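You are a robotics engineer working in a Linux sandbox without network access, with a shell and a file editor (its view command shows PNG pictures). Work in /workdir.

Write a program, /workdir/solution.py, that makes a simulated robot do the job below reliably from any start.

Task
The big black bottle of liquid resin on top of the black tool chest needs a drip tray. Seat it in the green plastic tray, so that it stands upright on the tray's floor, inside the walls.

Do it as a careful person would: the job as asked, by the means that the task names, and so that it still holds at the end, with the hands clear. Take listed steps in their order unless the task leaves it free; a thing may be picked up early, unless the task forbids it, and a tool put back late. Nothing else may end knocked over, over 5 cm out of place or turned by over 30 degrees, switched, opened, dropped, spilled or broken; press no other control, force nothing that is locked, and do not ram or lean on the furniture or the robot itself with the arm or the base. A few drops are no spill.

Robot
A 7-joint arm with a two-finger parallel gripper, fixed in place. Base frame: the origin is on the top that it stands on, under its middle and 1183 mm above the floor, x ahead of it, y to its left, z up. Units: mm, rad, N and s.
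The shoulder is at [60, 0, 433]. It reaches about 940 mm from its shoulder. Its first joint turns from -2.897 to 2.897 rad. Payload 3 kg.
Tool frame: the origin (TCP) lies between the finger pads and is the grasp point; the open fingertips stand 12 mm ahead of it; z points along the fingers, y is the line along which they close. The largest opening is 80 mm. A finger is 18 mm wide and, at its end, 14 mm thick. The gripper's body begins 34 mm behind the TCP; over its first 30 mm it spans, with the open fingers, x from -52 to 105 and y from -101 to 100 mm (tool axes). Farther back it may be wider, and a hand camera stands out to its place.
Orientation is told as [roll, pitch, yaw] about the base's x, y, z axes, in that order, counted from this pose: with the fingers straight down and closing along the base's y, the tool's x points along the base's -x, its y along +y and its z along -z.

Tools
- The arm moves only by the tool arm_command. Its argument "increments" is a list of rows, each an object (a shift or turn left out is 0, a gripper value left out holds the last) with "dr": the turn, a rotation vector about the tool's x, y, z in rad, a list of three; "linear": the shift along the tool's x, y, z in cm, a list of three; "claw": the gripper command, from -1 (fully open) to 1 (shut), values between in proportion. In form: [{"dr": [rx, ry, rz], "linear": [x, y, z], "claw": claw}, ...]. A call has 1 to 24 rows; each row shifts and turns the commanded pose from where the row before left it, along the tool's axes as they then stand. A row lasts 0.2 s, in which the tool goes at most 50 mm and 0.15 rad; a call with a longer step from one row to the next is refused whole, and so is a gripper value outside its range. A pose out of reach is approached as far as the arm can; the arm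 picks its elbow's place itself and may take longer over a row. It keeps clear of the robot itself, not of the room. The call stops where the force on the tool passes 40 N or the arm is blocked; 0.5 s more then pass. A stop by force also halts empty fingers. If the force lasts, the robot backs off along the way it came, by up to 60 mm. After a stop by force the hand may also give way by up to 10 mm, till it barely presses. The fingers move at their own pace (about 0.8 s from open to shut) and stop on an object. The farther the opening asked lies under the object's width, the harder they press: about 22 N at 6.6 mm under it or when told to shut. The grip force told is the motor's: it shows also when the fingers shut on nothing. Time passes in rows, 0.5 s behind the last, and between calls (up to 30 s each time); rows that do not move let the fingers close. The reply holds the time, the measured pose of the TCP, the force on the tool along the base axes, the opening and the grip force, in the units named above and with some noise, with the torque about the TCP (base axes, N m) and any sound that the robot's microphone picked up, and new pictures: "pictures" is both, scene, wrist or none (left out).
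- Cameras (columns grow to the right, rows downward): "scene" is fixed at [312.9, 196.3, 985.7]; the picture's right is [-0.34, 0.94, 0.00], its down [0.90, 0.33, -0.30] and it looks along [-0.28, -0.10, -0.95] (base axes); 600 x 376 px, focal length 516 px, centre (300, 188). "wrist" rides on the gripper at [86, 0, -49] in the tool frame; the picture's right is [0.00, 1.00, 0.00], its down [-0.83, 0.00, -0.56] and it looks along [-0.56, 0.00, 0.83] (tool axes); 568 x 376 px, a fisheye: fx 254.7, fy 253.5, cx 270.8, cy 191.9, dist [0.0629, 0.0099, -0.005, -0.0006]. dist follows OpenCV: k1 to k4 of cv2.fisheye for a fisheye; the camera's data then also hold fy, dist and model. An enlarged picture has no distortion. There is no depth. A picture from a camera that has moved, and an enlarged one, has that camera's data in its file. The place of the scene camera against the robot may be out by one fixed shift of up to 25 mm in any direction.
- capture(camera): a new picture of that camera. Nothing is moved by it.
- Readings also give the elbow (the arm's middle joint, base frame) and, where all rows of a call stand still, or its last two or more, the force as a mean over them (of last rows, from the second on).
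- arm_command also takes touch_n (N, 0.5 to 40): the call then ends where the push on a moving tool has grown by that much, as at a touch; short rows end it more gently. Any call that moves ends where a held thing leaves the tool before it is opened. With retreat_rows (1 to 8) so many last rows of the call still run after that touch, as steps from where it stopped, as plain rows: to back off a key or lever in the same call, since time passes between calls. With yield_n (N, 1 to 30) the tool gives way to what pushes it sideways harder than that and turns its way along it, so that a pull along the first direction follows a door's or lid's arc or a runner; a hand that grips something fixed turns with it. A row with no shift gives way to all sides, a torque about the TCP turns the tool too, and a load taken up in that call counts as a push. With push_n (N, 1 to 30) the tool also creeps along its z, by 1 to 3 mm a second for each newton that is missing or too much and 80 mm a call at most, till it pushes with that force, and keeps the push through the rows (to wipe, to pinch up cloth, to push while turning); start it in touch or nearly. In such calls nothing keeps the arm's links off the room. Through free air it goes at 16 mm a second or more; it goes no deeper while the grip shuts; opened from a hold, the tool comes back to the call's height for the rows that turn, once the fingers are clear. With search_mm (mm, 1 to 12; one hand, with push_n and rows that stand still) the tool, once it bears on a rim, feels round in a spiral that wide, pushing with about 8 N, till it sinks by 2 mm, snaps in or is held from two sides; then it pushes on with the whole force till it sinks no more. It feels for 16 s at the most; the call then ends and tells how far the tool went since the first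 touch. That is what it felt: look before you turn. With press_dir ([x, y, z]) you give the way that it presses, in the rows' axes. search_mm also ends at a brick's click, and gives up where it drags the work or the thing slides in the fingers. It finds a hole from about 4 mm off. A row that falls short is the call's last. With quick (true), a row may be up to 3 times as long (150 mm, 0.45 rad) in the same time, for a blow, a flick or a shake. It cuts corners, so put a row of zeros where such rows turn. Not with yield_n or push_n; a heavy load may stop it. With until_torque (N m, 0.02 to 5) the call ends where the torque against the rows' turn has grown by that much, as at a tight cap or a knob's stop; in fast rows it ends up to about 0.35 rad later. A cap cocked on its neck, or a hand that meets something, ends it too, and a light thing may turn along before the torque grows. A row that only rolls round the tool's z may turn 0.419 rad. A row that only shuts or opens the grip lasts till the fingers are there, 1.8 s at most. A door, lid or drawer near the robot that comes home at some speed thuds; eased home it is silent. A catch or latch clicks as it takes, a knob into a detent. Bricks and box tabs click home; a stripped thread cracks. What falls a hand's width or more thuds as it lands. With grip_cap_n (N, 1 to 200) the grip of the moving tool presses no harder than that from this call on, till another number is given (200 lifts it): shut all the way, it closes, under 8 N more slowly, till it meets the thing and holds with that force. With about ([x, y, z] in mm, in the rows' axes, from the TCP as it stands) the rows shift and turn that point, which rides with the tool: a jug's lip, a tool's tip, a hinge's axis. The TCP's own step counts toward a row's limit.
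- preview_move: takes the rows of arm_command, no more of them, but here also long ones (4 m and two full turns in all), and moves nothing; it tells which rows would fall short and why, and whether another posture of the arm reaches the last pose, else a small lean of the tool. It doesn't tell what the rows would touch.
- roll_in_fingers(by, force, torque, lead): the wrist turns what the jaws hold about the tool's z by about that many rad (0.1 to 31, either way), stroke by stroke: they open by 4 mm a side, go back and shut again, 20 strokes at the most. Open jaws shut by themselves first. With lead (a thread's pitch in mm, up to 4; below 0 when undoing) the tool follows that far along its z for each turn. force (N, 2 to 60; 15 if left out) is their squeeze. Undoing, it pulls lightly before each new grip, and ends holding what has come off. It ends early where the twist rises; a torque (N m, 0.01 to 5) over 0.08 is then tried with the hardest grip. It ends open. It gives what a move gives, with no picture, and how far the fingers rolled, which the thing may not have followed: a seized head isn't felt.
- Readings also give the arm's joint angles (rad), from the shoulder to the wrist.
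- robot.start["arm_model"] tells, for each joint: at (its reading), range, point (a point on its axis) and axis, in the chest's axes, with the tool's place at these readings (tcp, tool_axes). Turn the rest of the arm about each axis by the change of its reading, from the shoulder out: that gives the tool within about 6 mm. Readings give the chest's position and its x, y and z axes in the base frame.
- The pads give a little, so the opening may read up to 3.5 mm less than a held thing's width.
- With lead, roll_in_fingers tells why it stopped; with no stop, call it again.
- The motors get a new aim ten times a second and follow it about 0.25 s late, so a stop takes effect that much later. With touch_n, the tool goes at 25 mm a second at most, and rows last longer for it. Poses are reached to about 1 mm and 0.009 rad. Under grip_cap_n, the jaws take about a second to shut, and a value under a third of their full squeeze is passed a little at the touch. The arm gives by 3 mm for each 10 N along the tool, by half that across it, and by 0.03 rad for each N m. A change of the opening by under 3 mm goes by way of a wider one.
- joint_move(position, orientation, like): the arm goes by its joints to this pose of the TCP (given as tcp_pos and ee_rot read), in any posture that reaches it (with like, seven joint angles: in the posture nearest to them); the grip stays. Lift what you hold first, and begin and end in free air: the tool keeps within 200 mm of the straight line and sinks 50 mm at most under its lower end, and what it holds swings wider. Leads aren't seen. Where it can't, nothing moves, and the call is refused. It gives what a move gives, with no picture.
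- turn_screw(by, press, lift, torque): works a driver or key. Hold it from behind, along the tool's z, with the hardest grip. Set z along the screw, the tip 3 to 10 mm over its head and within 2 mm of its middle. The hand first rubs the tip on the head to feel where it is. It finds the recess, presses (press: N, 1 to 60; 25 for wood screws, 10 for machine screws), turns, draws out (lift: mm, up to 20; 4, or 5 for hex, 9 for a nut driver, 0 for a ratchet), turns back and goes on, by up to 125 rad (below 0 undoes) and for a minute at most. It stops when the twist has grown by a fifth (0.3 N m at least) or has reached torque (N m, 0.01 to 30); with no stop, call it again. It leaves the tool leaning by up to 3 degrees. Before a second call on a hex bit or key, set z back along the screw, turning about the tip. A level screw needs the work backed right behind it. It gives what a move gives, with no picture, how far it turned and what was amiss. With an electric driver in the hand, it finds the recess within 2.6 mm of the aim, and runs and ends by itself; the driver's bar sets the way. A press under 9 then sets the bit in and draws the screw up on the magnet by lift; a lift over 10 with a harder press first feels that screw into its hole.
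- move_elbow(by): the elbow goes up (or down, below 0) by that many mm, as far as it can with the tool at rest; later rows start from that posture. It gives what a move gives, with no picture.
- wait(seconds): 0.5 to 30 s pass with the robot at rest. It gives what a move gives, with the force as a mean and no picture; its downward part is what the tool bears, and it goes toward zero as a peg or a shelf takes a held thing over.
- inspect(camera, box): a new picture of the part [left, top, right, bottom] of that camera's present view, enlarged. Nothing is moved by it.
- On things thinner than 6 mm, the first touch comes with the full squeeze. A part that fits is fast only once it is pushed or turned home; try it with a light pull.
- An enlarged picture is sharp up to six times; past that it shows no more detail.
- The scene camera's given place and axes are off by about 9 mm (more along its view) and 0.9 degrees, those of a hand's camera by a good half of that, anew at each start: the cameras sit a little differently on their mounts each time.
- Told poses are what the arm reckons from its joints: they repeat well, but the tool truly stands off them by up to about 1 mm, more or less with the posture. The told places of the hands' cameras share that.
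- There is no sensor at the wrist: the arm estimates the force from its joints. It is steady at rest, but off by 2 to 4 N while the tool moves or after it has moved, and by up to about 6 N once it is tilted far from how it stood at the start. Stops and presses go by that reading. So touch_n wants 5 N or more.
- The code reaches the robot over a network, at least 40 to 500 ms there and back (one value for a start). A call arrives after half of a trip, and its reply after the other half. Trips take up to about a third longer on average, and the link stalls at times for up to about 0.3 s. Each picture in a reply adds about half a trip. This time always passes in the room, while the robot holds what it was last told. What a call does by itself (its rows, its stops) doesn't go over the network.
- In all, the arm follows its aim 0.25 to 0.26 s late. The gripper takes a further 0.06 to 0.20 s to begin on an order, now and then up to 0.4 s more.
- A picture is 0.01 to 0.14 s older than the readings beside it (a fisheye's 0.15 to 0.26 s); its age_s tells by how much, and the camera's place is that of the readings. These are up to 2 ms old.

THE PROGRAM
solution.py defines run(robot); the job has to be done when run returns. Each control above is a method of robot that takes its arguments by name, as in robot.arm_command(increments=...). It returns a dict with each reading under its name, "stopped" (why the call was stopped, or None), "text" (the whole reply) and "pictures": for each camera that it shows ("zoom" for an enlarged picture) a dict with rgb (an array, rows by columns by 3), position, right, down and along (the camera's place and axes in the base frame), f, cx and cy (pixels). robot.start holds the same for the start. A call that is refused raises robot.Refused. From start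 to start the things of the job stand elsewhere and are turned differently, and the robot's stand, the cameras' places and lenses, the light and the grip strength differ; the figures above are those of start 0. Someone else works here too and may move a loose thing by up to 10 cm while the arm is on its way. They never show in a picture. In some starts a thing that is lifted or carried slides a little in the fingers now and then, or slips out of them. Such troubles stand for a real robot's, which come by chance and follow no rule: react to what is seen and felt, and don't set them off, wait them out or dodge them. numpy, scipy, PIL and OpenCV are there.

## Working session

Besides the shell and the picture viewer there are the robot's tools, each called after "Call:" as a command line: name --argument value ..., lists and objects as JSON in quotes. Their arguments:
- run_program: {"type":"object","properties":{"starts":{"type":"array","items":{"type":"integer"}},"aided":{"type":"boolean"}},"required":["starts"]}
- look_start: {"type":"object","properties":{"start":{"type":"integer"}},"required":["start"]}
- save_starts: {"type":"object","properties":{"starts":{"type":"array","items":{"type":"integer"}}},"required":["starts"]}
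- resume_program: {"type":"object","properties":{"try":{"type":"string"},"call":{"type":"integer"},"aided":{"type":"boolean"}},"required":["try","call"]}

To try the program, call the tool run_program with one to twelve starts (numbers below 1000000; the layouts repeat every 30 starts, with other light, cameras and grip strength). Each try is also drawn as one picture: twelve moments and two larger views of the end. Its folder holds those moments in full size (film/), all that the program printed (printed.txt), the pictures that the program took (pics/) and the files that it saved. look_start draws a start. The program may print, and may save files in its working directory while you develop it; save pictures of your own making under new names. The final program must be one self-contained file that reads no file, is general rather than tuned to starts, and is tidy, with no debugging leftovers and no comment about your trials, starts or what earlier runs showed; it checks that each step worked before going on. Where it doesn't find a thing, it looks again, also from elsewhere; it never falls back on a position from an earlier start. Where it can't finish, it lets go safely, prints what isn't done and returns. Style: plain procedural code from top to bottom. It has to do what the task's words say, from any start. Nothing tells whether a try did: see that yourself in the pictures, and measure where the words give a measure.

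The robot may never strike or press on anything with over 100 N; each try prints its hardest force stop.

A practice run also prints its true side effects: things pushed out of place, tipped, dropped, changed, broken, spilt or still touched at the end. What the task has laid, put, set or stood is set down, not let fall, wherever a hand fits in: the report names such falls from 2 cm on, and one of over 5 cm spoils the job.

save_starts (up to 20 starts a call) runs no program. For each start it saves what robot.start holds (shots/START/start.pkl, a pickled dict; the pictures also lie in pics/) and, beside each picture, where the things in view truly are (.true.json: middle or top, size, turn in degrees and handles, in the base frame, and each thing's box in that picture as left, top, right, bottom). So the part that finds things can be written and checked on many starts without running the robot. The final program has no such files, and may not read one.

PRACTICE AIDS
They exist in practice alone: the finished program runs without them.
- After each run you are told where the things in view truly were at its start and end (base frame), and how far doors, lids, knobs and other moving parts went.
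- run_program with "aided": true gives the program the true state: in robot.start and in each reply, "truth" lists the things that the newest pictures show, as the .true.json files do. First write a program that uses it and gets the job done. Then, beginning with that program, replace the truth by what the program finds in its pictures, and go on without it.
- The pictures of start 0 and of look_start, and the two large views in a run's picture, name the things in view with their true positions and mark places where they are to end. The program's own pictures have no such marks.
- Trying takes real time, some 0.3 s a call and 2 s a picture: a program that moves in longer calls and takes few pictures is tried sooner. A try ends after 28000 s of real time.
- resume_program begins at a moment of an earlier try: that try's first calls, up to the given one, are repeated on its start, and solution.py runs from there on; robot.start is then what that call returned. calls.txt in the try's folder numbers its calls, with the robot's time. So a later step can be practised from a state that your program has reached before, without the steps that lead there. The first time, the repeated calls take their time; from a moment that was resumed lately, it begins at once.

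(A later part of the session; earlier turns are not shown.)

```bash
def note_paint(job, view):
    """Keep track of the teal paint bottle, which has to be left standing."""
    near = blob_place(view, "teal", 65, 900)
    if near is not None:
        rate = overlap_rater([view], "teal", PAINT)
        pose, match = climb(lambda poses: rate(poses)[:, 0], near * (1, 1, 0), (20, 20, 0), 7, 36)
        in_view = pixels_at(np.pad(np.ones_like(view["teal"]), 1), project(view, corners(pose, PAINT))).mean()
        if job.paint is None or (match > 0.5 and in_view > 0.6):
            job.paint = pose


# ---------------------------------------------------------------- the resin bottle in pictures

def edge_field(view, blur):
    """The view's edges, widened by blur pixels, levelled off at strength 1 and padded."""
    edges = cv2.GaussianBlur(np.dstack([view["edges"].real, view["edges"].imag]), (0, 0), blur)
    edges = (edges[..., 0] + 1j * edges[..., 1]) * np.hypot(blur, 1) / 1.2
    return np.pad(edges / np.maximum(np.abs(edges), 1), 1)


def outline(eye, feet, axes):
    """For many bottle poses: both ends of each piece of the outline, and whether it faces the eye."""
    height = ((eye - feet) * axes).sum(1, keepdims=True)
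    aside = eye - feet - height * axes + 1e-6
    frames = np.stack([unit(aside), np.cross(axes, unit(aside)), axes], 1)
    r, h = PROFILE.T
    # Each band of the profile faces the eye where the cosine round the axis is above its limb.
    limbs = (r[:-1] + np.diff(r) / np.diff(h) * (height - h[:-1])) / norm(aside)[:, None]
    lines, shown = [], []
    for (band, pieces), side in product(((0, 10), (2, 2), (3, 3)), (-1, 1)):
        cosine = np.clip(limbs[:, [band]], -1, 1)
        radii, heights = np.linspace(PROFILE[band], PROFILE[band + 1], pieces + 1).T
        lines.append(np.stack([radii * cosine, radii * side * np.sqrt(1 - cosine ** 2), heights + 0 * cosine], -1))
        shown.append(np.repeat(np.abs(cosine) < 1, pieces, 1))
    angles = np.linspace(0, 2 * np.pi, 21)
    body, bevel, cone, cap = (np.cos(angles[1:] - angles[1] / 2) > limbs[:, [band]] for band in range(4))
    lines += [np.broadcast_to(radius * level(angles) + z * UP, (len(feet), 21, 3)) for radius, z in PROFILE]
    shown += [body | (height < 0), body ^ bevel, bevel ^ cone, cone & cap, cap | (height > h[-1])]
    starts = np.concatenate([line[:, :-1] for line in lines], 1) @ frames + feet[:, None]
    ends = np.concatenate([line[:, 1:] for line in lines], 1) @ frames + feet[:, None]
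    return starts, ends, np.concatenate(shown, 1)


def outline_match(views, fields, feet, axes):
    """For many bottle poses: the share of the outline that runs along edges in the views."""
    match = np.zeros(len(feet))
    for (view, field), first in product(zip(views, fields), range(0, len(feet), 400)):
        part = slice(first, first + 400)
        starts, ends, shown = outline(view["eye"], feet[part], axes[part])
        starts, ends = project(view, starts), project(view, ends)
        way = (ends - starts) @ (1, -1j)
        length = np.abs(way) + 1e-6
        along = -(pixels_at(field, (starts + ends) / 2) * way ** 2).real / length
        match[part] += (along * shown).sum(1) / (length * shown).sum(1)
    return match / len(views)


def refine_bottle(views, bottle, shift, swing):
    """The best matching pose near this one, and its match. With no swing it stays on its level."""
    foot, axis = bottle
    across = np.linalg.svd(axis[None])[2][1:]

    def poses(rows):
        axes = unit(axis + rows[:, 3:] @ across)
        return foot + rows[:, :3] + GRIP_HEIGHT * (axis - axes), axes

    best, spread = np.zeros(5), np.array([shift, shift, shift if swing else 0, swing, swing])
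    for blur, share in ((2.5, 1.0), (0.8, 0.3)):
        fields = [edge_field(view, blur) for view in views]
        best, match = climb(lambda rows: outline_match(views, fields, *poses(rows)), best, spread * share,
                            10 if swing else 6, 240 if swing else 90)
    feet, axes = poses(best[None])
    return (feet[0], axes[0]), match


def bottle_guesses(views, near, reach, fallen):
    """The few best distinct poses within reach of a place: upright ones, or leaning and lying ones."""
    step = 9.0 if fallen else 4.0
    line = np.arange(-reach, reach, step)
    grid = np.stack(np.meshgrid(line, line, 0), -1).reshape(-1, 3)
    grid = grid[norm(grid) < reach] + near * (1, 1, 0)
    # (tilt, height of the foot): on the top, propped on the tray's wall, across the tray, on the plate.
    rests = [(0.0, 0), (0.0, 100)]
    if fallen:
        rests = [(np.pi / 2, 36), (1.35, 37), (1.1, 34), (0.85, 29), (0.6, 22), (0.3, 12), (1.85, 70), (np.pi / 2, 108)]
    blacks = [np.pad(view["black"], 1, constant_values=True) for view in views]
    fields = [edge_field(view, max(1.0, 0.4 * step * view["f"] / norm(view["eye"] - near))) for view in views]
    feet, axes = [], []
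    for tilt, height in rests:
        for heading in np.linspace(0, 2 * np.pi, 1 + int(40 * np.sin(tilt)), endpoint=False):
            axis = np.sin(tilt) * level(heading) + np.cos(tilt) * UP
            places = grid - 80 * axis * (1, 1, 0) + height * UP
            places = places[distance(places + 80 * axis, STAND) > 8]
            if not fallen and height > 0:
                places = places[distance(places, STAND) < 10]
            for view, black in zip(views, blacks):
                places = places[pixels_at(black, project(view, places[:, None] + np.outer((150, 170), axis))).all(1)]
            feet.append(places)
            axes.append(np.broadcast_to(axis, places.shape))
    feet, axes = np.concatenate(feet), np.concatenate(axes)
    match = outline_match(views, fields, feet, axes)
    guesses = []
    while len(guesses) < (8 if fallen else 3) and np.any(match > 0):
        best = match.argmax()
        guesses.append(refine_bottle(views, (feet[best], axes[best]), 0.6 * step, 0.1 if fallen else 0))
        match[norm(feet - feet[best]) + 80 * norm(axes - axes[best]) < 45] = 0
    return sorted(guesses, key=lambda guess: -guess[1])


# ---------------------------------------------------------------- the arm's reach

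def read_arm(start):
    """The arm's joints in the base frame and the hand camera in the tool frame."""
    model, camera = start["arm_model"], start["pictures"]["wrist"]
    axes, origin = np.array(start["chest axes"]), np.array(start["chest position"])
    low, high = np.array(model["range"]).T
    place, tool = tool_pose(start)
    return SimpleNamespace(
        at=np.array(model["at"]), low=low + 0.04, high=high - 0.04, tcp=place, tool=tool,
        points=np.array(model["point"]) @ axes + origin, axes=unit(np.array(model["axis"]) @ axes),
        eye=(camera["position"] - place) @ tool, gaze=camera["along"] @ tool)


def tool_pose(reply):
    return np.array(reply["tcp_pos"]), Rotation.from_euler("xyz", reply["ee_rot"]).as_matrix() @ FINGERS_DOWN


def hand_axes(heading, lean):
    """Tool axes with the camera's side toward heading and the fingers leaning that way by lean."""
    return turn(UP * (heading + np.pi)) @ turn((0, lean, 0)) @ FINGERS_DOWN


def forward(arm, angles):
    """The tool pose at these joint angles, and a point and the axis of each joint."""
    shift, axes, points, joints = np.zeros(3), np.eye(3), [], []
    for point, joint, change in zip(arm.points, arm.axes, angles - arm.at):
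        points.append(axes @ point + shift)
        joints.append(axes @ joint)
        axes = axes @ turn(joint * change)
        shift = points[-1] - axes @ point
    return axes @ arm.tcp + shift, axes @ arm.tool, np.array(points), np.array(joints)


def posture(arm, pose, angles=None):
    """Joint angles for a tool pose, near the given ones or else with the elbow up; None if out of reach."""
    place, axes = pose
    if angles is None:
        azimuth = polar(place - 150 * axes[:, 2])[1]
        first = np.clip(azimuth, -2.6, 2.6)
        angles = np.array([first, 0, azimuth - first, 2.5, 0, 0.7, 0])
        rest = forward(arm, angles)[1].T @ axes
        lowest = (arm.low[6] + arm.high[6]) / 2 - np.pi
        angles[6] = lowest + (np.arctan2(rest[1, 0] - rest[0, 1], rest[0, 0] + rest[1, 1]) - lowest) % (2 * np.pi)
    for _ in range(25):
        tcp, tool, points, joints = forward(arm, angles)
        error = np.r_[(place - tcp) / 300, cv2.Rodrigues(axes @ tool.T)[0].ravel()]
        if np.abs(error).max() < 2e-3:
            return angles
        rates = np.vstack([np.cross(joints, tcp - points).T / 300, joints.T])
        change = rates.T @ np.linalg.solve(rates @ rates.T + 1e-3 * np.eye(6), error)
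        angles = np.clip(angles + change / max(1, np.abs(change).max() / 0.4), arm.low, arm.high)
    return None


def obstacles(job):
    solids = list(STAND)
    if job.tray is not None:
        solids.append((job.tray, TRAY[1:], 0))
    if job.paint is not None:
        solids.append((job.paint, np.array([[[0, 0, 0], [0, 0, 152]]]), 32))
    return solids


def clearance(job, angles, floor=0.0):
    """The least gap between the arm and the obstacles, or a level floor."""
    tcp, tool, points, _ = forward(job.arm, angles)
    middles = np.vstack([HAND[:, :3] @ tool.T + tcp, np.linspace(points[3], points[5], 5)])
    radii = np.r_[HAND[:, 3], 90, 80, 80, 75, 70]
    return (np.minimum(distance(middles, obstacles(job)), middles[:, 2] - floor) - radii).min()


def passable(job, poses, gap, angles=None, floor=0.0):
    """The joint angles after going through these tool poses, or None where the arm can't with this gap."""
    for pose in poses:
        angles = posture(job.arm, pose, angles)
        if angles is None or clearance(job, angles, floor) < gap:
            return None
    return angles


def bottle_gap(feet, solids):
    """The least gap between the solids and the upright bottle with its foot at any of these places."""
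    skin = rings((np.zeros(3), UP), [(18, 0)] + [(BOTTLE_RADIUS, z) for z in range(0, 126, 25)])
    return distance(np.reshape(feet, (-1, 1, 3)) + skin, solids).min()


# ---------------------------------------------------------------- moving and looking

def follow(job, poses, speed, **options):
    """Take the tool straight from pose to pose at speed mm/s. False if it was stopped."""
    place, axes = tool_pose(job.now)
    rows = []
    for next_place, next_axes in poses:
        swing = turn_vector(axes.T @ next_axes)
        count = 1 + int(max(norm(next_place - place), 150 * norm(swing)) / (0.2 * speed))
        for _ in range(count):
            rows.append({"linear": ((next_place - place) @ axes / count / 10).tolist(), "dr": (swing / count).tolist()})
            axes = axes @ turn(swing / count)
        place = next_place
    for first in range(0, len(rows), 24):
        job.now = job.robot.arm_command(increments=rows[first:first + 24], **options)
        if job.now["stopped"]:
            return False
    return True


def rise(job, by, speed=70):
    place, axes = tool_pose(job.now)
    return follow(job, [(place + by * UP, axes)], speed)


def set_claw(job, claw):
    job.now = job.robot.arm_command(increments=[{"claw": claw}, {}, {}])


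def holding(job):
    return job.now["grasp_force"] > 5 and job.now["gripper_width"] > 20


def travel(job, goal):
    """Take the empty hand through free air to these joint angles. False if it did not get there."""
    start = np.array(job.now["joint angles"])
    tucked = [np.array([q[0], -0.6, q[2], 2.6, 0, 1.25, q[6]]) for q in (start, goal)]
    gap = min(12, clearance(job, start, FREE_HEIGHT) - 3, clearance(job, goal, FREE_HEIGHT) - 3)
    for route in ([start, goal], [start, tucked[0], goal], [start, tucked[1], goal], [start, *tucked, goal]):
        legs = list(zip(route, route[1:]))
        if all(clearance(job, angles, FREE_HEIGHT - 10) >= gap for a, b in legs for angles in np.linspace(a, b, 25)):
            break
    else:
        return False
    for a, b in legs:
        for angles in np.linspace(a, b, 2 + int(np.abs(b - a)[:4].sum() / 1.6))[1:]:
            place, axes = forward(job.arm, angles)[:2]
            orientation = Rotation.from_matrix(axes @ FINGERS_DOWN).as_euler("xyz")
            try:
                job.now = job.robot.joint_move(position=place.tolist(), orientation=orientation.tolist(),
                                               like=angles.tolist())
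            except job.robot.Refused:
                return False
            if job.now["stopped"]:
                return False
    return True


def scene_view(job):
    return make_view(job.robot.capture(camera="scene")["pictures"]["scene"], np.zeros(6))


def wrist_view(job):
    """The middle of the hand camera's picture, enlarged so that it has no distortion."""
    camera = job.robot.start["pictures"]["wrist"]
    half = 0.46 * min(camera["rgb"].shape[:2])
    box = [int(camera[middle] + side * half) for side in (-1, 1) for middle in ("cx", "cy")]
    view = make_view(job.robot.inspect(camera="wrist", box=box)["pictures"]["zoom"], job.mount)
    note_paint(job, view)
    return view


def look_at(job, target, span, spins):
    """Views of a place from about span away, with the hand spun by each angle from camera-inward."""
    azimuth = polar(target)[1]
    views = []
    for spin in spins:
        leans = (0.6, 0.4, 0.8, 1.0) if spin == 0 else (0.0, 0.2, 0.4, 0.6, 0.8, 1.0)
        for extra, lean in product((0, 60), leans):
            axes = hand_axes(azimuth + np.pi, lean) @ turn(UP * spin)
            place = target - axes @ (job.arm.eye + (span + extra) * job.arm.gaze)
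            angles = passable(job, [(place, axes)], 20, floor=FREE_HEIGHT)
            if angles is not None and travel(job, angles):
                views.append(wrist_view(job))
                break
    return views


def places_round(job):
    """Places all round the stand to look at when a thing is missing, the nearest to the hand first."""
    hand = polar(tool_pose(job.now)[0])[1]
    return [COLUMN + 350 * level(azimuth) + 50 * UP
            for azimuth in sorted(np.arange(-3.1, 1.8, 0.8), key=lambda azimuth: abs(azimuth - hand))]


# ---------------------------------------------------------------- finding the things

def measure_tray(job, near):
    """Look at the tray from three sides, which gives its pose and calibrates the hand camera."""
    views = look_at(job, near, 340, [0])
    near = blob_place(views[0], "green", 35, 3000) if views else None
    if near is None:
        return False
    views += look_at(job, near, 290, [1.5, -1.6])
    pose, mount = calibrate(views, fit_tray(views, near)[0])
    match = overlap_rater([mounted(view, mount) for view in views], "green", TRAY)([pose])
    if len(views) < 2 or match.min() < 0.6 or match.mean() < TRAY_MATCH:
        return False
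    job.tray, job.mount = pose, mount
    return True


def find_tray(job):
    for place in places_round(job):
        near = blob_place(scene_view(job), "green", 35, 1500)
        if (near is not None and measure_tray(job, near)) or measure_tray(job, place):
            return True
    return False


def measure_bottle(job, near):
    """The bottle's pose, however it stands or lies, from two views of this place; None if it isn't there."""
    views = look_at(job, near * (1, 1, 0) + 70 * UP, 330, [-1.3, 0])
    for fallen in (False, True) if views else ():
        for bottle, _ in bottle_guesses(views, near, 220, fallen)[:1]:
            (foot, axis), match = refine_bottle(views, bottle, 3, 0.06)
            if match > BOTTLE_MATCH and tilt_of(axis) < 0.1:
                ground = 0 if foot[2] < 15 else foot[2]
                return refine_bottle(views, ((foot + 140 * axis) * (1, 1, 0) + ground * UP, UP), 3, 0)[0]
            if match > BOTTLE_MATCH:
                return foot, axis
    return None


def bottle_hints(job, near):
    """Places to look for the bottle: where it should be, what the scene camera suggests, then all round."""
    if near is not None:
        yield near
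    for count, place in enumerate(places_round(job)):
        if count % 3 == 0:
            view = scene_view(job)
            guesses = bottle_guesses([view], COLUMN, WORK_RADIUS, False)
            if near is not None:
                guesses += bottle_guesses([view], near, 450, True)
            for (foot, axis), _ in sorted(guesses, key=lambda guess: -guess[1])[:2]:
                yield foot + 80 * axis
        yield place


def find_bottle(job, near):
    for place in bottle_hints(job, near):
        bottle = measure_bottle(job, place)
        if bottle is not None:
            return bottle
    return None


def seated(job, bottle):
    foot, axis = bottle
    return tilt_of(axis) < 0.1 and abs(foot[2]) < 15 and all(np.abs(to_local(job.tray, foot)[:2]) < TRAY_PLAY + 4)


# ---------------------------------------------------------------- planning

def tray_spots(job):
    """Places on the tray's middle line that the bottle can be lowered to, the best first."""
    spots = to_base(job.tray, np.array([(0.0, y, 0) for y in (0, -10, 10, -20, 20, -30, 30)]))
    return sorted(spots, key=lambda spot: -min(bottle_gap(spot, STAND), 18))[:3]


def routes(job, start, end):
    """Level ways for the bottle's foot round the column and clear of all things, short and low ones first."""
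    (r0, a0), (r1, a1) = polar(start), polar(end)
    share = np.linspace(0, 1, 2 + int(np.hypot(r1 - r0, (a1 - a0) * (r0 + r1) / 2) / 25))
    found = []
    for height, bulge in product(CARRY_HEIGHTS, range(-150, 151, 15)):
        radii = np.maximum(r0 + (r1 - r0) * share + bulge * np.sin(np.pi * share), min(r0, r1, 190))
        feet = COLUMN + radii[:, None] * level(a0 + (a1 - a0) * share) + height * UP
        if bottle_gap(feet, obstacles(job)) > 20:
            found.append((norm(np.diff(feet, axis=0)).sum() + 3 * height, feet))
    return [feet for _, feet in sorted(found, key=lambda route: route[0])]


def carry_ways(job, start, spots):
    return [feet for spot in spots for feet in routes(job, start, spot)[:12:4]]


def plan_carry(job, ways, axes, hang, angles, gap):
    """Tool poses that take the upright bottle along one of the ways; hang is its foot in the tool frame."""
    for twist, feet in product((0, 0.4, -0.4, 0.9, -0.9, 1.5, -1.5, 2.3, -2.3), ways):
        yaws = np.array([polar(foot)[1] for foot in feet]) + np.linspace(0, twist, len(feet))
        turned = [turn(UP * (yaw - yaws[0])) @ axes for yaw in yaws]
        poses = [(foot - tool @ hang, tool) for foot, tool in zip(feet, turned)]
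        lowered = [(poses[-1][0] - share * feet[-1][2] * UP, turned[-1]) for share in (0.5, 1)]
        if passable(job, lowered, gap) is not None and passable(job, poses + lowered, gap, angles) is not None:
            return poses
    return None


def upright_grips(foot):
    """Ways to take the standing bottle by its cap: (tool poses, where its foot then is), the plainest first."""
    inward = polar(foot)[1] + np.pi
    choices = [(spin, lean) for spin in (0, 0.5, -0.5, 1, -1, 1.5, -1.5) for lean in (0, 0.2, 0.35, 0.5, 0.65, 0.8)]
    choices += [(np.pi + spin, -lean) for spin, lean in choices]
    return [([(foot + GRIP_HEIGHT * UP, hand_axes(inward + spin, lean))], foot)
            for spin, lean in sorted(choices, key=lambda choice: abs(choice[0]) + abs(choice[1]))]


def righting_grips(job, foot, axis):
    """Ways to take the fallen bottle by its cap and tip it up over the rim of its foot.

    The hand leans toward the foot by `first` and ends at `last`; what it doesn't turn, the cap
    turns between the pads. `drag` draws the foot along where there is no room behind it.
    """
    tilt, heading = tilt_of(axis), np.arctan2(axis[1], axis[0])
    ahead = level(heading)
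    shares = np.linspace(0, 1, 10)
    tilts = tilt * (1 - shares)[:, None]
    to_rim = BOTTLE_RADIUS * (ahead * np.cos(tilts) - UP * np.sin(tilts))
    grips = []
    for drag in (0, 25, 50, 80, 120):
        feet = foot + to_rim[0] - to_rim + drag * shares[:, None] * ahead
        caps = feet + GRIP_HEIGHT * (ahead * np.sin(tilts) + UP * np.cos(tilts))
        cramped = 10 - min(bottle_gap(feet[-1], obstacles(job)), 10)
        for side, first, last in product((1, -1), np.arange(-0.8, 1.1, 0.2), np.arange(-0.8, 0.9, 0.2)):
            slip = tilt - first + last
            if -0.9 < tilt - first < 1.4 and slip > -0.15:
                facing = heading + (np.pi if side > 0 else 0)
                poses = [(cap, hand_axes(facing, side * lean)) for cap, lean in zip(caps, np.linspace(first, last, 10))]
                grips.append((abs(slip) + 0.3 * abs(last) + 0.4 * abs(first) + drag / 200 + 0.4 * cramped, poses, feet[-1]))
    return [grip[1:] for grip in sorted(grips, key=lambda grip: grip[0])]


def plan_pick(job, bottle):
    """Joint angles above the cap and the tool poses from the grip on, such that the carry is possible too."""
    foot, axis = bottle
    fallen = tilt_of(axis) >= 0.1
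    grips = righting_grips(job, foot, axis) if fallen else upright_grips(foot)
    spots = tray_spots(job) + ([job.home] if fallen and job.home is not None else [])
    ways = {}
    for gap, (poses, stood) in product((15, 4), grips):
        (grip, axes), (top, top_axes) = poses[0], poses[-1]
        above = grip + UP * max(APPROACH, FREE_HEIGHT + 25 - grip[2])
        start = passable(job, [(above, axes)], gap)
        path = [(place, axes) for place in np.linspace(above, grip, 7)] + poses + [(top + 50 * UP, top_axes)]
        end = None if start is None else passable(job, path, gap, start)
        if end is not None:
            if tuple(stood) not in ways:
                ways[tuple(stood)] = carry_ways(job, stood, spots)
            if plan_carry(job, ways[tuple(stood)], top_axes, (stood - top) @ top_axes, end, gap):
                return start, poses
    return None


# ---------------------------------------------------------------- the steps; each returns what went wrong, or None

def pick_up(job, bottle):
    plan = plan_pick(job, bottle)
    if plan is None:
        return "the hand can't get at the bottle's cap"
    start, poses = plan
    if not travel(job, start):
        return "the arm did not get above the bottle"
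    swing = 0.03 if len(poses) > 1 else 0
    seen, match = refine_bottle([wrist_view(job)], bottle, 4, swing)
    shift = seen[0] + GRIP_HEIGHT * seen[1] - poses[0][0]
    poses = [(place + shift, axes) for place, axes in poses]
    if match < 0.8 * BOTTLE_MATCH or norm(shift) > 12 or passable(job, poses[:1], 0, start) is None:
        return "things have moved"
    if not follow(job, poses[:1], 25, touch_n=8) and norm(tool_pose(job.now)[0] - poses[0][0]) > 5:
        return "the hand met something on its way to the cap"
    set_claw(job, 1)
    if not CAP_OPENING[0] < job.now["gripper_width"] < CAP_OPENING[1]:
        set_claw(job, -1)
        return "the fingers did not close on the cap"
    place, axes = poses[-1]
    lifted = place + UP * max(GRIP_HEIGHT + CARRY_HEIGHTS[0] - place[2], 25)
    follow(job, poses[1:] + [(lifted, axes)], 60)
    return None if holding(job) else "the bottle slipped out while it was lifted"


def held_bottle(job, view):
    """The pose of the bottle as it now hangs in the fingers."""
    place = tool_pose(job.now)[0]
    plumb = (place - GRIP_HEIGHT * UP, UP)
    seen, match = refine_bottle([view], plumb, 4, 0.1)
    return seen if match > 0.6 * BOTTLE_MATCH else plumb


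def carry(job, bottle, spots):
    """Bring the held bottle, upright, above one of the spots."""
    foot, axis = bottle
    place, axes = tool_pose(job.now)
    upright = turn(unit(np.cross(axis, UP)) * tilt_of(axis)) @ axes
    ways, angles = carry_ways(job, foot, spots), np.array(job.now["joint angles"])
    for tool, gap in product((upright, axes), (15, 2)):
        poses = plan_carry(job, ways, tool, (foot - place) @ axes, angles, gap)
        if poses:
            arrived = follow(job, poses, 70) and norm(tool_pose(job.now)[0] - poses[-1][0]) < 8
            if not holding(job):
                return "the bottle slipped out while it was carried"
            return None if arrived else "the arm stopped short with the bottle"
    return "there is no clear way to carry the bottle"


def bring_over_tray(job):
    """Carry, look, and correct until the bottle is seen to hang over the tray's floor."""
    bottle = held_bottle(job, wrist_view(job))
    for _ in range(5):
        trouble = carry(job, bottle, tray_spots(job))
        if trouble:
            return trouble
        view = wrist_view(job)
        bottle = held_bottle(job, view)
        known = overlap_rater([view], "green", TRAY, bottle)([job.tray]).min()
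        near = blob_place(view, "green", 35, 100)
        pose, match = (job.tray, 0) if near is None else fit_tray([view], near, bottle)
        if max(known, match) < 0.5:
            return "the tray isn't seen under the bottle"
        if match > known + 0.1:
            job.tray = pose
        elif min(norm((bottle[0] - spot)[:2]) for spot in tray_spots(job)) < 5:
            return None
    return "the bottle did not come to hang over the tray"


def set_down(job):
    """Lower the bottle until it bears on something, and let go only if that is at the height of the top."""
    place, axes = tool_pose(job.now)
    near, under = (place * (1, 1, 0) + (GRIP_HEIGHT + z) * UP for z in (15, -15))
    follow(job, [(near, axes)], 25, touch_n=6)
    for _ in range(5):
        before = job.now["tcp_pos"][2]
        if not holding(job):
            return "the bottle slipped out while it was lowered"
        touched = not follow(job, [(under, axes)], 10, touch_n=6)
        if not touched or (holding(job) and before - job.now["tcp_pos"][2] < 2):
            break
    if not touched or job.now["tcp_pos"][2] > GRIP_HEIGHT + 30:
        follow(job, [(place, axes)], 50)
        return "the bottle did not come down on a floor"
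    set_claw(job, -1)
    return None


def free_hand(job):
    """Get the open hand into free air; a bottle that is still held is first put back where it stood."""
    if holding(job) and job.home is not None and not carry(job, held_bottle(job, wrist_view(job)), [job.home]):
        set_down(job)
    if holding(job):
        place, axes = tool_pose(job.now)
        follow(job, [(place * (1, 1, 0) + (GRIP_HEIGHT - 10) * UP, axes)], 20, touch_n=7)
    if job.now["gripper_width"] < 75:
        set_claw(job, -1)
    if job.now["tcp_pos"][2] < GRIP_HEIGHT + APPROACH - 5:
        rise(job, GRIP_HEIGHT + APPROACH - job.now["tcp_pos"][2])


def seat_bottle(job):
    trouble, near = None, None
    for _ in range(7):
        if not find_tray(job):
            return "the green tray wasn't found"
        bottle = find_bottle(job, near)
        if bottle is None:
            return "the resin bottle wasn't found"
        if tilt_of(bottle[1]) < 0.1 and bottle[0][2] < 15:
            job.home = bottle[0]
        trouble = pick_up(job, bottle) or bring_over_tray(job) or set_down(job)
        free_hand(job)
        near = tool_pose(job.now)[0] * (1, 1, 0)
        if trouble is None:
            bottle = measure_bottle(job, near)
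            if bottle is not None and seated(job, bottle):
                return None
            trouble = "the bottle isn't seen standing in the tray"
        print("Setback:", trouble)
    return trouble


def run(robot):
    job = SimpleNamespace(robot=robot, now=robot.start, arm=read_arm(robot.start), mount=np.zeros(6),
                          tray=None, paint=None, home=None)
    note_paint(job, make_view(robot.start["pictures"]["scene"], np.zeros(6)))
    try:
        trouble = seat_bottle(job)
    except robot.Refused as refusal:
        trouble = f"the robot refused a call ({refusal})"
        free_hand(job)
    print(f"Not done, the bottle is not seated in the tray: {trouble}." if trouble else "The bottle stands in the tray.")
E
cat > harness.py <<'E'


# ======== development harness
import pickle as _pk, time as _t
np.set_printoptions(precision=2, suppress=True, linewidth=200)
_LOG = []; _TR = open("trace.txt", "w")
def _s(x):
    if isinstance(x, dict): return "view%s" % x.get("id", "")
    if isinstance(x, SimpleNamespace): return ""
    if isinstance(x, (list, tuple)): return "(" + ",".join(_s(y) for y in x[:4]) + ")"
    if isinstance(x, np.ndarray): return str(x) if x.size < 8 else "z" + str(x[:, 2]) if x.shape == (3, 3) else "arr"
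    return "%.2f" % x if isinstance(x, float) else str(x)
def _wrap(name):
    f = globals()[name]
    def g(*a, **k):
        t = _t.process_time(); r = f(*a, **k)
        print(name, " ".join(_s(x) for x in a), "->", _s(r), "[%.1fs]" % (_t.process_time() - t), file=_TR, flush=True)
        if name == "note_paint": print("   paint", a[0].paint, file=_TR)
        return r
    globals()[name] = g
for _n in "fit_tray calibrate note_paint refine_bottle bottle_guesses measure_tray measure_bottle plan_pick pick_up held_bottle carry bring_over_tray set_down travel".split():
    if _n in globals(): _wrap(_n)
_mv = make_view
def make_view(p, m):
    import inspect as _i
    v = _mv(p, m); v["id"] = len(_LOG)
    _LOG.append(dict(pic=p, mount=m.copy(), truth=_R.truth, now=_R.now, stack=[f.function for f in _i.stack()[1:8] if f.function != "g"]))
    return v
class _R:
    truth = None; now = None
    def __init__(s, r): s.r = r; s.start = r.start; s.Refused = r.Refused; _R.truth = r.start.get("truth")
    def __getattr__(s, n):
        def g(**k):
            try: r = getattr(s.r, n)(**k)
            except s.Refused as e:
                print("  REFUSED", n, e, file=_TR); print("REFUSED", n, str(e)[:150]); raise
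            if r.get("pictures"):
                _R.truth = r.get("truth")
                if _R.truth: print("  truth", [(x["name"][:5], x["centre"], x["yaw"], x["tilt"]) for x in _R.truth if "bottle" in x["name"] or "bin" in x["name"]], file=_TR)
            if "tcp_pos" in r:
                _R.now = {a: b for a, b in r.items() if a != "pictures"}
                print("  >", n, len(k.get("increments", [])), *[r.get(a) for a in ("time", "tcp_pos", "force", "gripper_width", "grasp_force", "joint angles")], (r["stopped"] or "")[:90], [l for l in r["text"].split("\n") if "sound" in l or "thud" in l or "short" in l], file=_TR, flush=True)
            return r
        return g
_run = run
def run(robot):
    try: _run(_R(robot))
    finally: _pk.dump(_LOG, open("log.pkl", "wb")); _TR.close()
E
cat main.py harness.py > solution.py
cat > plantest.py <<'E'
from main import *;import pickle,json,time
from geo import load
np.set_printoptions(precision=2,suppress=True,linewidth=170)
for i in range(30):
    d=load(i);T={x['name']:x for x in json.load(open(f'shots/{i}/pics/000_scene.true.json'))['things']}
    job=SimpleNamespace(now=d,arm=read_arm(d),mount=np.zeros(6),tray=np.r_[T['parts bin']['centre'][:2],np.radians(T['parts bin']['yaw'])],paint=None,home=None)
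    v=make_view(d['pictures']['scene'],np.zeros(6));note_paint(job,v)
    b=np.array(T['resin bottle']['centre'])*[1,1,0];t=time.time()
    p=plan_pick(job,(b,UP))
    w=carry_ways(job,b,tray_spots(job))
    print(i,'paint',job.paint,T.get('acrylic paint bottle',{}).get('centre'),'blob',(blob_place(v,'green',35,1500)[:2]-job.tray[:2]).round(),'r %.0f'%polar(b)[0],p and (p[0],round(np.arccos(-p[1][0][1][2,2]),2)),w and w[0][0,2],to_local(job.tray,tray_spots(job)[0])[1].round(),'%.1fs'%(time.time()-t))
E
python3 plantest.py
```

```text
0 paint None [455.0, 269.0, 75.0] blob [ 6. -9.] r 242 (array([ 0.11, -0.29, -0.  ,  2.98,  0.  ,  0.79,  0.  ]), np.float64(0.35)) 100.0 0.0 0.5s
1 paint None None blob [ 8. 17.] r 235 (array([ 0.73, -0.2 ,  0.  ,  2.9 ,  0.  ,  0.94,  0.  ]), np.float64(0.5)) 100.0 0.0 0.4s
2 paint [ 122.83 -326.53    0.  ] None blob [-4.  1.] r 226 (array([-1.49, -0.22, -0.  ,  2.93,  0.  ,  0.94,  0.  ]), np.float64(0.5)) 100.0 0.0 0.4s
3 paint None [498.0, -232.0, 75.0] blob [50. 20.] r 241 (array([-1.47, -0.29,  0.  ,  2.98,  0.  ,  0.79,  0.  ]), np.float64(0.35)) 100.0 0.0 0.7s
4 paint None None blob [-3.  2.] r 181 (array([-1.76, -0.24,  0.  ,  2.96,  0.  ,  1.06, -0.  ]), np.float64(0.65)) 125.0 20.0 0.3s
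5 paint None [409.0, 81.0, 75.0] blob [11. 10.] r 210 (array([-1.45, -0.27, -0.  ,  2.98,  0.  ,  0.94, -0.  ]), np.float64(0.5)) 100.0 0.0 0.9s
6 paint [ 503.88 -211.7     0.  ] [514.0, -232.0, 75.0] blob [-3. 11.] r 285 (array([-0.68, -0.23,  0.  ,  2.95,  0.  ,  0.62,  0.  ]), np.float64(0.2)) 100.0 0.0 0.5s
7 paint [468.45 -75.84   0.  ] None blob [16.  2.] r 188 (array([ 0.23, -0.22,  0.  ,  2.94,  0.  ,  1.06,  0.  ]), np.float64(0.65)) 100.0 0.0 0.6s
8 paint [463.19 141.67   0.  ] [465.0, 137.0, 75.0] blob [3. 2.] r 162 (array([ 0.45, -0.16, -0.  ,  2.93, -0.  ,  1.17,  0.  ]), np.float64(0.8)) 125.0 0.0 0.7s
9 paint [ 455.95 -160.5     0.  ] [473.0, -180.0, 75.0] blob [-18.  10.] r 183 (array([-0.77, -0.23, -0.  ,  2.96, -0.  ,  1.06, -0.  ]), np.float64(0.65)) 125.0 0.0 0.7s
10 paint [-131.81 -491.01    0.  ] [-132.0, -496.0, 75.0] blob [-6.  8.] r 250 (array([-1.56, -0.26, -0.  ,  2.96,  0.  ,  0.79, -0.  ]), np.float64(0.35)) 100.0 0.0 0.6s
11 paint [553.52 215.56   0.  ] None blob [19. -2.] r 200 (array([-0.05, -0.18,  0.  ,  2.9 , -0.  ,  1.07,  0.  ]), np.float64(0.65)) 100.0 0.0 0.6s
12 paint [ 186.22 -558.48    0.  ] [215.0, -543.0, 75.0] blob [-20. -21.] r 316 (array([-1.76, -0.22,  0.  ,  2.99, -0.  ,  0.37,  0.  ]), np.float64(0.0)) 100.0 0.0 0.5s
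13 paint [-170.53 -408.04    0.  ] [-182.0, -404.0, 75.0] blob [  6. -18.] r 196 (array([-1.89, -0.19,  0.  ,  2.92,  0.  ,  1.07, -0.  ]), np.float64(0.65)) 100.0 0.0 0.6s
14 paint [348.34 237.25   0.  ] None blob [1. 7.] r 227 (array([ 0.56, -0.22, -0.  ,  2.92,  0.  ,  0.94,  0.  ]), np.float64(0.5)) 100.0 0.0 0.6s
15 paint [235.67 -83.64   0.  ] None blob [ 4. -6.] r 325 (array([-2.59, -0.06, -0.63,  2.72, -0.05,  0.82,  0.04]), np.float64(0.35)) 125.0 0.0 2.8s
16 paint [ 207.75 -546.77    0.  ] [213.0, -541.0, 75.0] blob [ -1. -16.] r 238 (array([-1.84, -0.3 , -0.  ,  3.  , -0.  ,  0.79,  0.  ]), np.float64(0.35)) 100.0 0.0 0.5s
17 paint None [475.0, 358.0, 75.0] blob [-2. 14.] r 302 (array([ 0.96, -0.19,  0.  ,  2.9 , -0.  ,  0.63,  0.  ]), np.float64(0.2)) 100.0 0.0 0.5s
18 paint [ 212.95 -580.32    0.  ] None blob [-7.  2.] r 292 (array([-1.61, -0.21, -0.  ,  2.93,  0.  ,  0.62, -0.  ]), np.float64(0.2)) 100.0 0.0 0.5s
19 paint [529.05 334.88   0.  ] None blob [-4. -2.] r 261 (array([ 0.24, -0.23,  0.  ,  2.92,  0.  ,  0.79,  0.  ]), np.float64(0.35)) 100.0 0.0 0.6s
20 paint [591.05 273.5    0.  ] None blob [-0. -1.] r 257 (array([-0.15, -0.24, -0.  ,  2.94,  0.  ,  0.79,  0.  ]), np.float64(0.35)) 100.0 0.0 0.6s
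21 paint [448.9  284.07   0.  ] None blob [ 12. -17.] r 326 (array([ 0.6 , -0.19,  0.  ,  2.96, -0.  ,  0.37,  0.  ]), np.float64(0.0)) 100.0 0.0 0.4s
22 paint [-129.31 -363.37    0.  ] None blob [-3.  4.] r 358 (array([-1.69,  0.11, -0.  ,  2.51,  0.  ,  1.02, -0.  ]), np.float64(0.5)) 100.0 10.0 1.6s
23 paint [423.54 310.57   0.  ] None blob [-14.  14.] r 228 (array([ 0.35, -0.22, -0.  ,  2.92,  0.  ,  0.94, -0.  ]), np.float64(0.5)) 100.0 0.0 0.5s
24 paint [ 107.82 -438.48    0.  ] [121.0, -449.0, 75.0] blob [-4. 14.] r 248 (array([-1.76, -0.27, -0.  ,  2.96, -0.  ,  0.79,  0.  ]), np.float64(0.35)) 100.0 0.0 0.6s
25 paint [ 324.43 -415.91    0.  ] [323.0, -416.0, 75.0] blob [ 10. -10.] r 226 (array([-1.59, -0.22, -0.  ,  2.93, -0.  ,  0.94, -0.  ]), np.float64(0.5)) 100.0 0.0 0.7s
26 paint [492.91 295.41   0.  ] None blob [12.  6.] r 259 (array([ 0.51, -0.23,  0.  ,  2.93,  0.  ,  0.79,  0.  ]), np.float64(0.35)) 100.0 0.0 0.5s
27 paint [389.52 194.9    0.  ] [378.0, 191.0, 75.0] blob [23. -3.] r 217 (array([ 0.66, -0.25, -0.  ,  2.95,  0.  ,  0.94, -0.  ]), np.float64(0.5)) 100.0 0.0 0.5s
28 paint [-110.88 -546.78    0.  ] [-96.0, -573.0, 75.0] blob [-16.  17.] r 184 (array([-1.72, -0.23,  0.  ,  2.96,  0.  ,  1.06, -0.  ]), np.float64(0.65)) 125.0 0.0 0.6s
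29 paint None [314.0, 198.0, 75.0] blob [8. 7.] r 245 (array([ 0.37, -0.27,  0.  ,  2.97,  0.  ,  0.79,  0.  ]), np.float64(0.35)) 100.0 0.0 0.4s
```

Call:
run_program --starts '[0,1,4,8,15,22]' --aided true

```text
start 0: the program ran to its end; ended at 59 s after 31 calls; force stops 0; side effects: none; picture: runs/007_start0/film.png
truly, at the start (base frame, mm): resin bottle middle [300.0, 27.0, 88.0], turned 135.0 degrees; parts bin middle [134.0, 290.0, 38.0], turned 31.0 degrees; acrylic paint bottle middle [455.0, 269.0, 75.0], turned 64.0 degrees
truly, at the end (base frame, mm): resin bottle middle [132.0, 293.0, 90.0], turned -154.0 degrees; parts bin middle [134.0, 290.0, 38.0], turned 31.0 degrees; acrylic paint bottle middle [455.0, 269.0, 75.0], turned 64.0 degrees
truly, parts that move: tool chest sixth drawer slides from 0 (shut) to 360 (open) mm: 0 at the start, 0 to 0 on the way, 0 at the end; tool chest fifth drawer slides from 0 (shut) to 360 (open) mm: 0 at the start, 0 to 0 on the way, 0 at the end
The bottle stands in the tray.

start 1: the program ran to its end; ended at 60 s after 30 calls; force stops 0; side effects: none; picture: runs/007_start1/film.png
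truly, at the start (base frame, mm): resin bottle middle [236.0, 156.0, 88.0], turned 70.0 degrees; parts bin middle [337.0, 354.0, 38.0], turned 82.0 degrees
truly, at the end (base frame, mm): resin bottle middle [337.0, 352.0, 90.0], turned 79.0 degrees; parts bin middle [337.0, 354.0, 38.0], turned 82.0 degrees; acrylic paint bottle middle [614.0, 286.0, 75.0], turned 64.0 degrees
truly, parts that move: tool chest sixth drawer slides from 0 (shut) to 360 (open) mm: 0 at the start, 0 to 0 on the way, 0 at the end
The bottle stands in the tray.

start 4: the program ran to its end; ended at 90 s after 47 calls; force stops 0; side effects: none; picture: runs/007_start4/film.png
truly, at the start (base frame, mm): resin bottle middle [26.0, -178.0, 88.0], turned -87.0 degrees; parts bin middle [178.0, -167.0, 38.0], turned 149.0 degrees
truly, at the end (base frame, mm): resin bottle middle [167.0, -185.0, 90.0], turned -37.0 degrees; parts bin middle [178.0, -167.0, 38.0], turned 149.0 degrees; acrylic paint bottle middle [-20.0, -473.0, 75.0], turned -71.0 degrees
truly, parts that move: tool chest sixth drawer slides from 0 (shut) to 360 (open) mm: 0 at the start, 0 to 0 on the way, 0 at the end
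Setback: the bottle slipped out while it was lifted
The bottle stands in the tray.

start 8: the program ran to its end; ended at 147 s after 72 calls; force stops 0; side effects: none; picture: runs/007_start8/film.png
truly, at the start (base frame, mm): resin bottle middle [206.0, 70.0, 88.0], turned 130.0 degrees; parts bin middle [370.0, 402.0, 38.0], turned -132.0 degrees; acrylic paint bottle middle [465.0, 137.0, 75.0], turned 64.0 degrees
truly, at the end (base frame, mm): resin bottle middle [370.0, 402.0, 90.0], turned 155.0 degrees; parts bin middle [370.0, 402.0, 38.0], turned -132.0 degrees; acrylic paint bottle middle [465.0, 137.0, 75.0], turned 64.0 degrees
truly, parts that move: tool chest sixth drawer slides from 0 (shut) to 360 (open) mm: 0 at the start, 0 to 0 on the way, 0 at the end
Setback: the bottle slipped out while it was lifted
Setback: the bottle slipped out while it was carried
The bottle stands in the tray.

start 15: the program ran to its end; ended at 214 s after 106 calls; force stops 0; side effects: none; picture: runs/007_start15/film.png
truly, at the start (base frame, mm): resin bottle middle [-264.0, 23.0, 88.0], turned 111.0 degrees; parts bin middle [361.0, 210.0, 38.0], turned -165.0 degrees
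truly, at the end (base frame, mm): resin bottle middle [362.0, 208.0, 90.0], turned -42.0 degrees; parts bin middle [361.0, 210.0, 38.0], turned -165.0 degrees
truly, parts that move: tool chest sixth drawer slides from 0 (shut) to 360 (open) mm: 0 at the start, 0 to 0 on the way, 0 at the end
Setback: the bottle isn't seen standing in the tray
Not done, the bottle is not seated in the tray: the green tray wasn't found.

start 22: the program ran to its end; ended at 56 s after 31 calls; force stops 0; side effects: none; picture: runs/007_start22/film.png
truly, at the start (base frame, mm): resin bottle middle [17.0, -355.0, 88.0], turned -82.0 degrees; parts bin middle [193.0, -149.0, 38.0], turned -86.0 degrees
truly, at the end (base frame, mm): resin bottle middle [206.0, -151.0, 90.0], turned -31.0 degrees; parts bin middle [193.0, -149.0, 38.0], turned -86.0 degrees
truly, parts that move: tool chest sixth drawer slides from 0 (shut) to 360 (open) mm: 0 at the start, 0 to 0 on the way, 0 at the end
The bottle stands in the tray.
```

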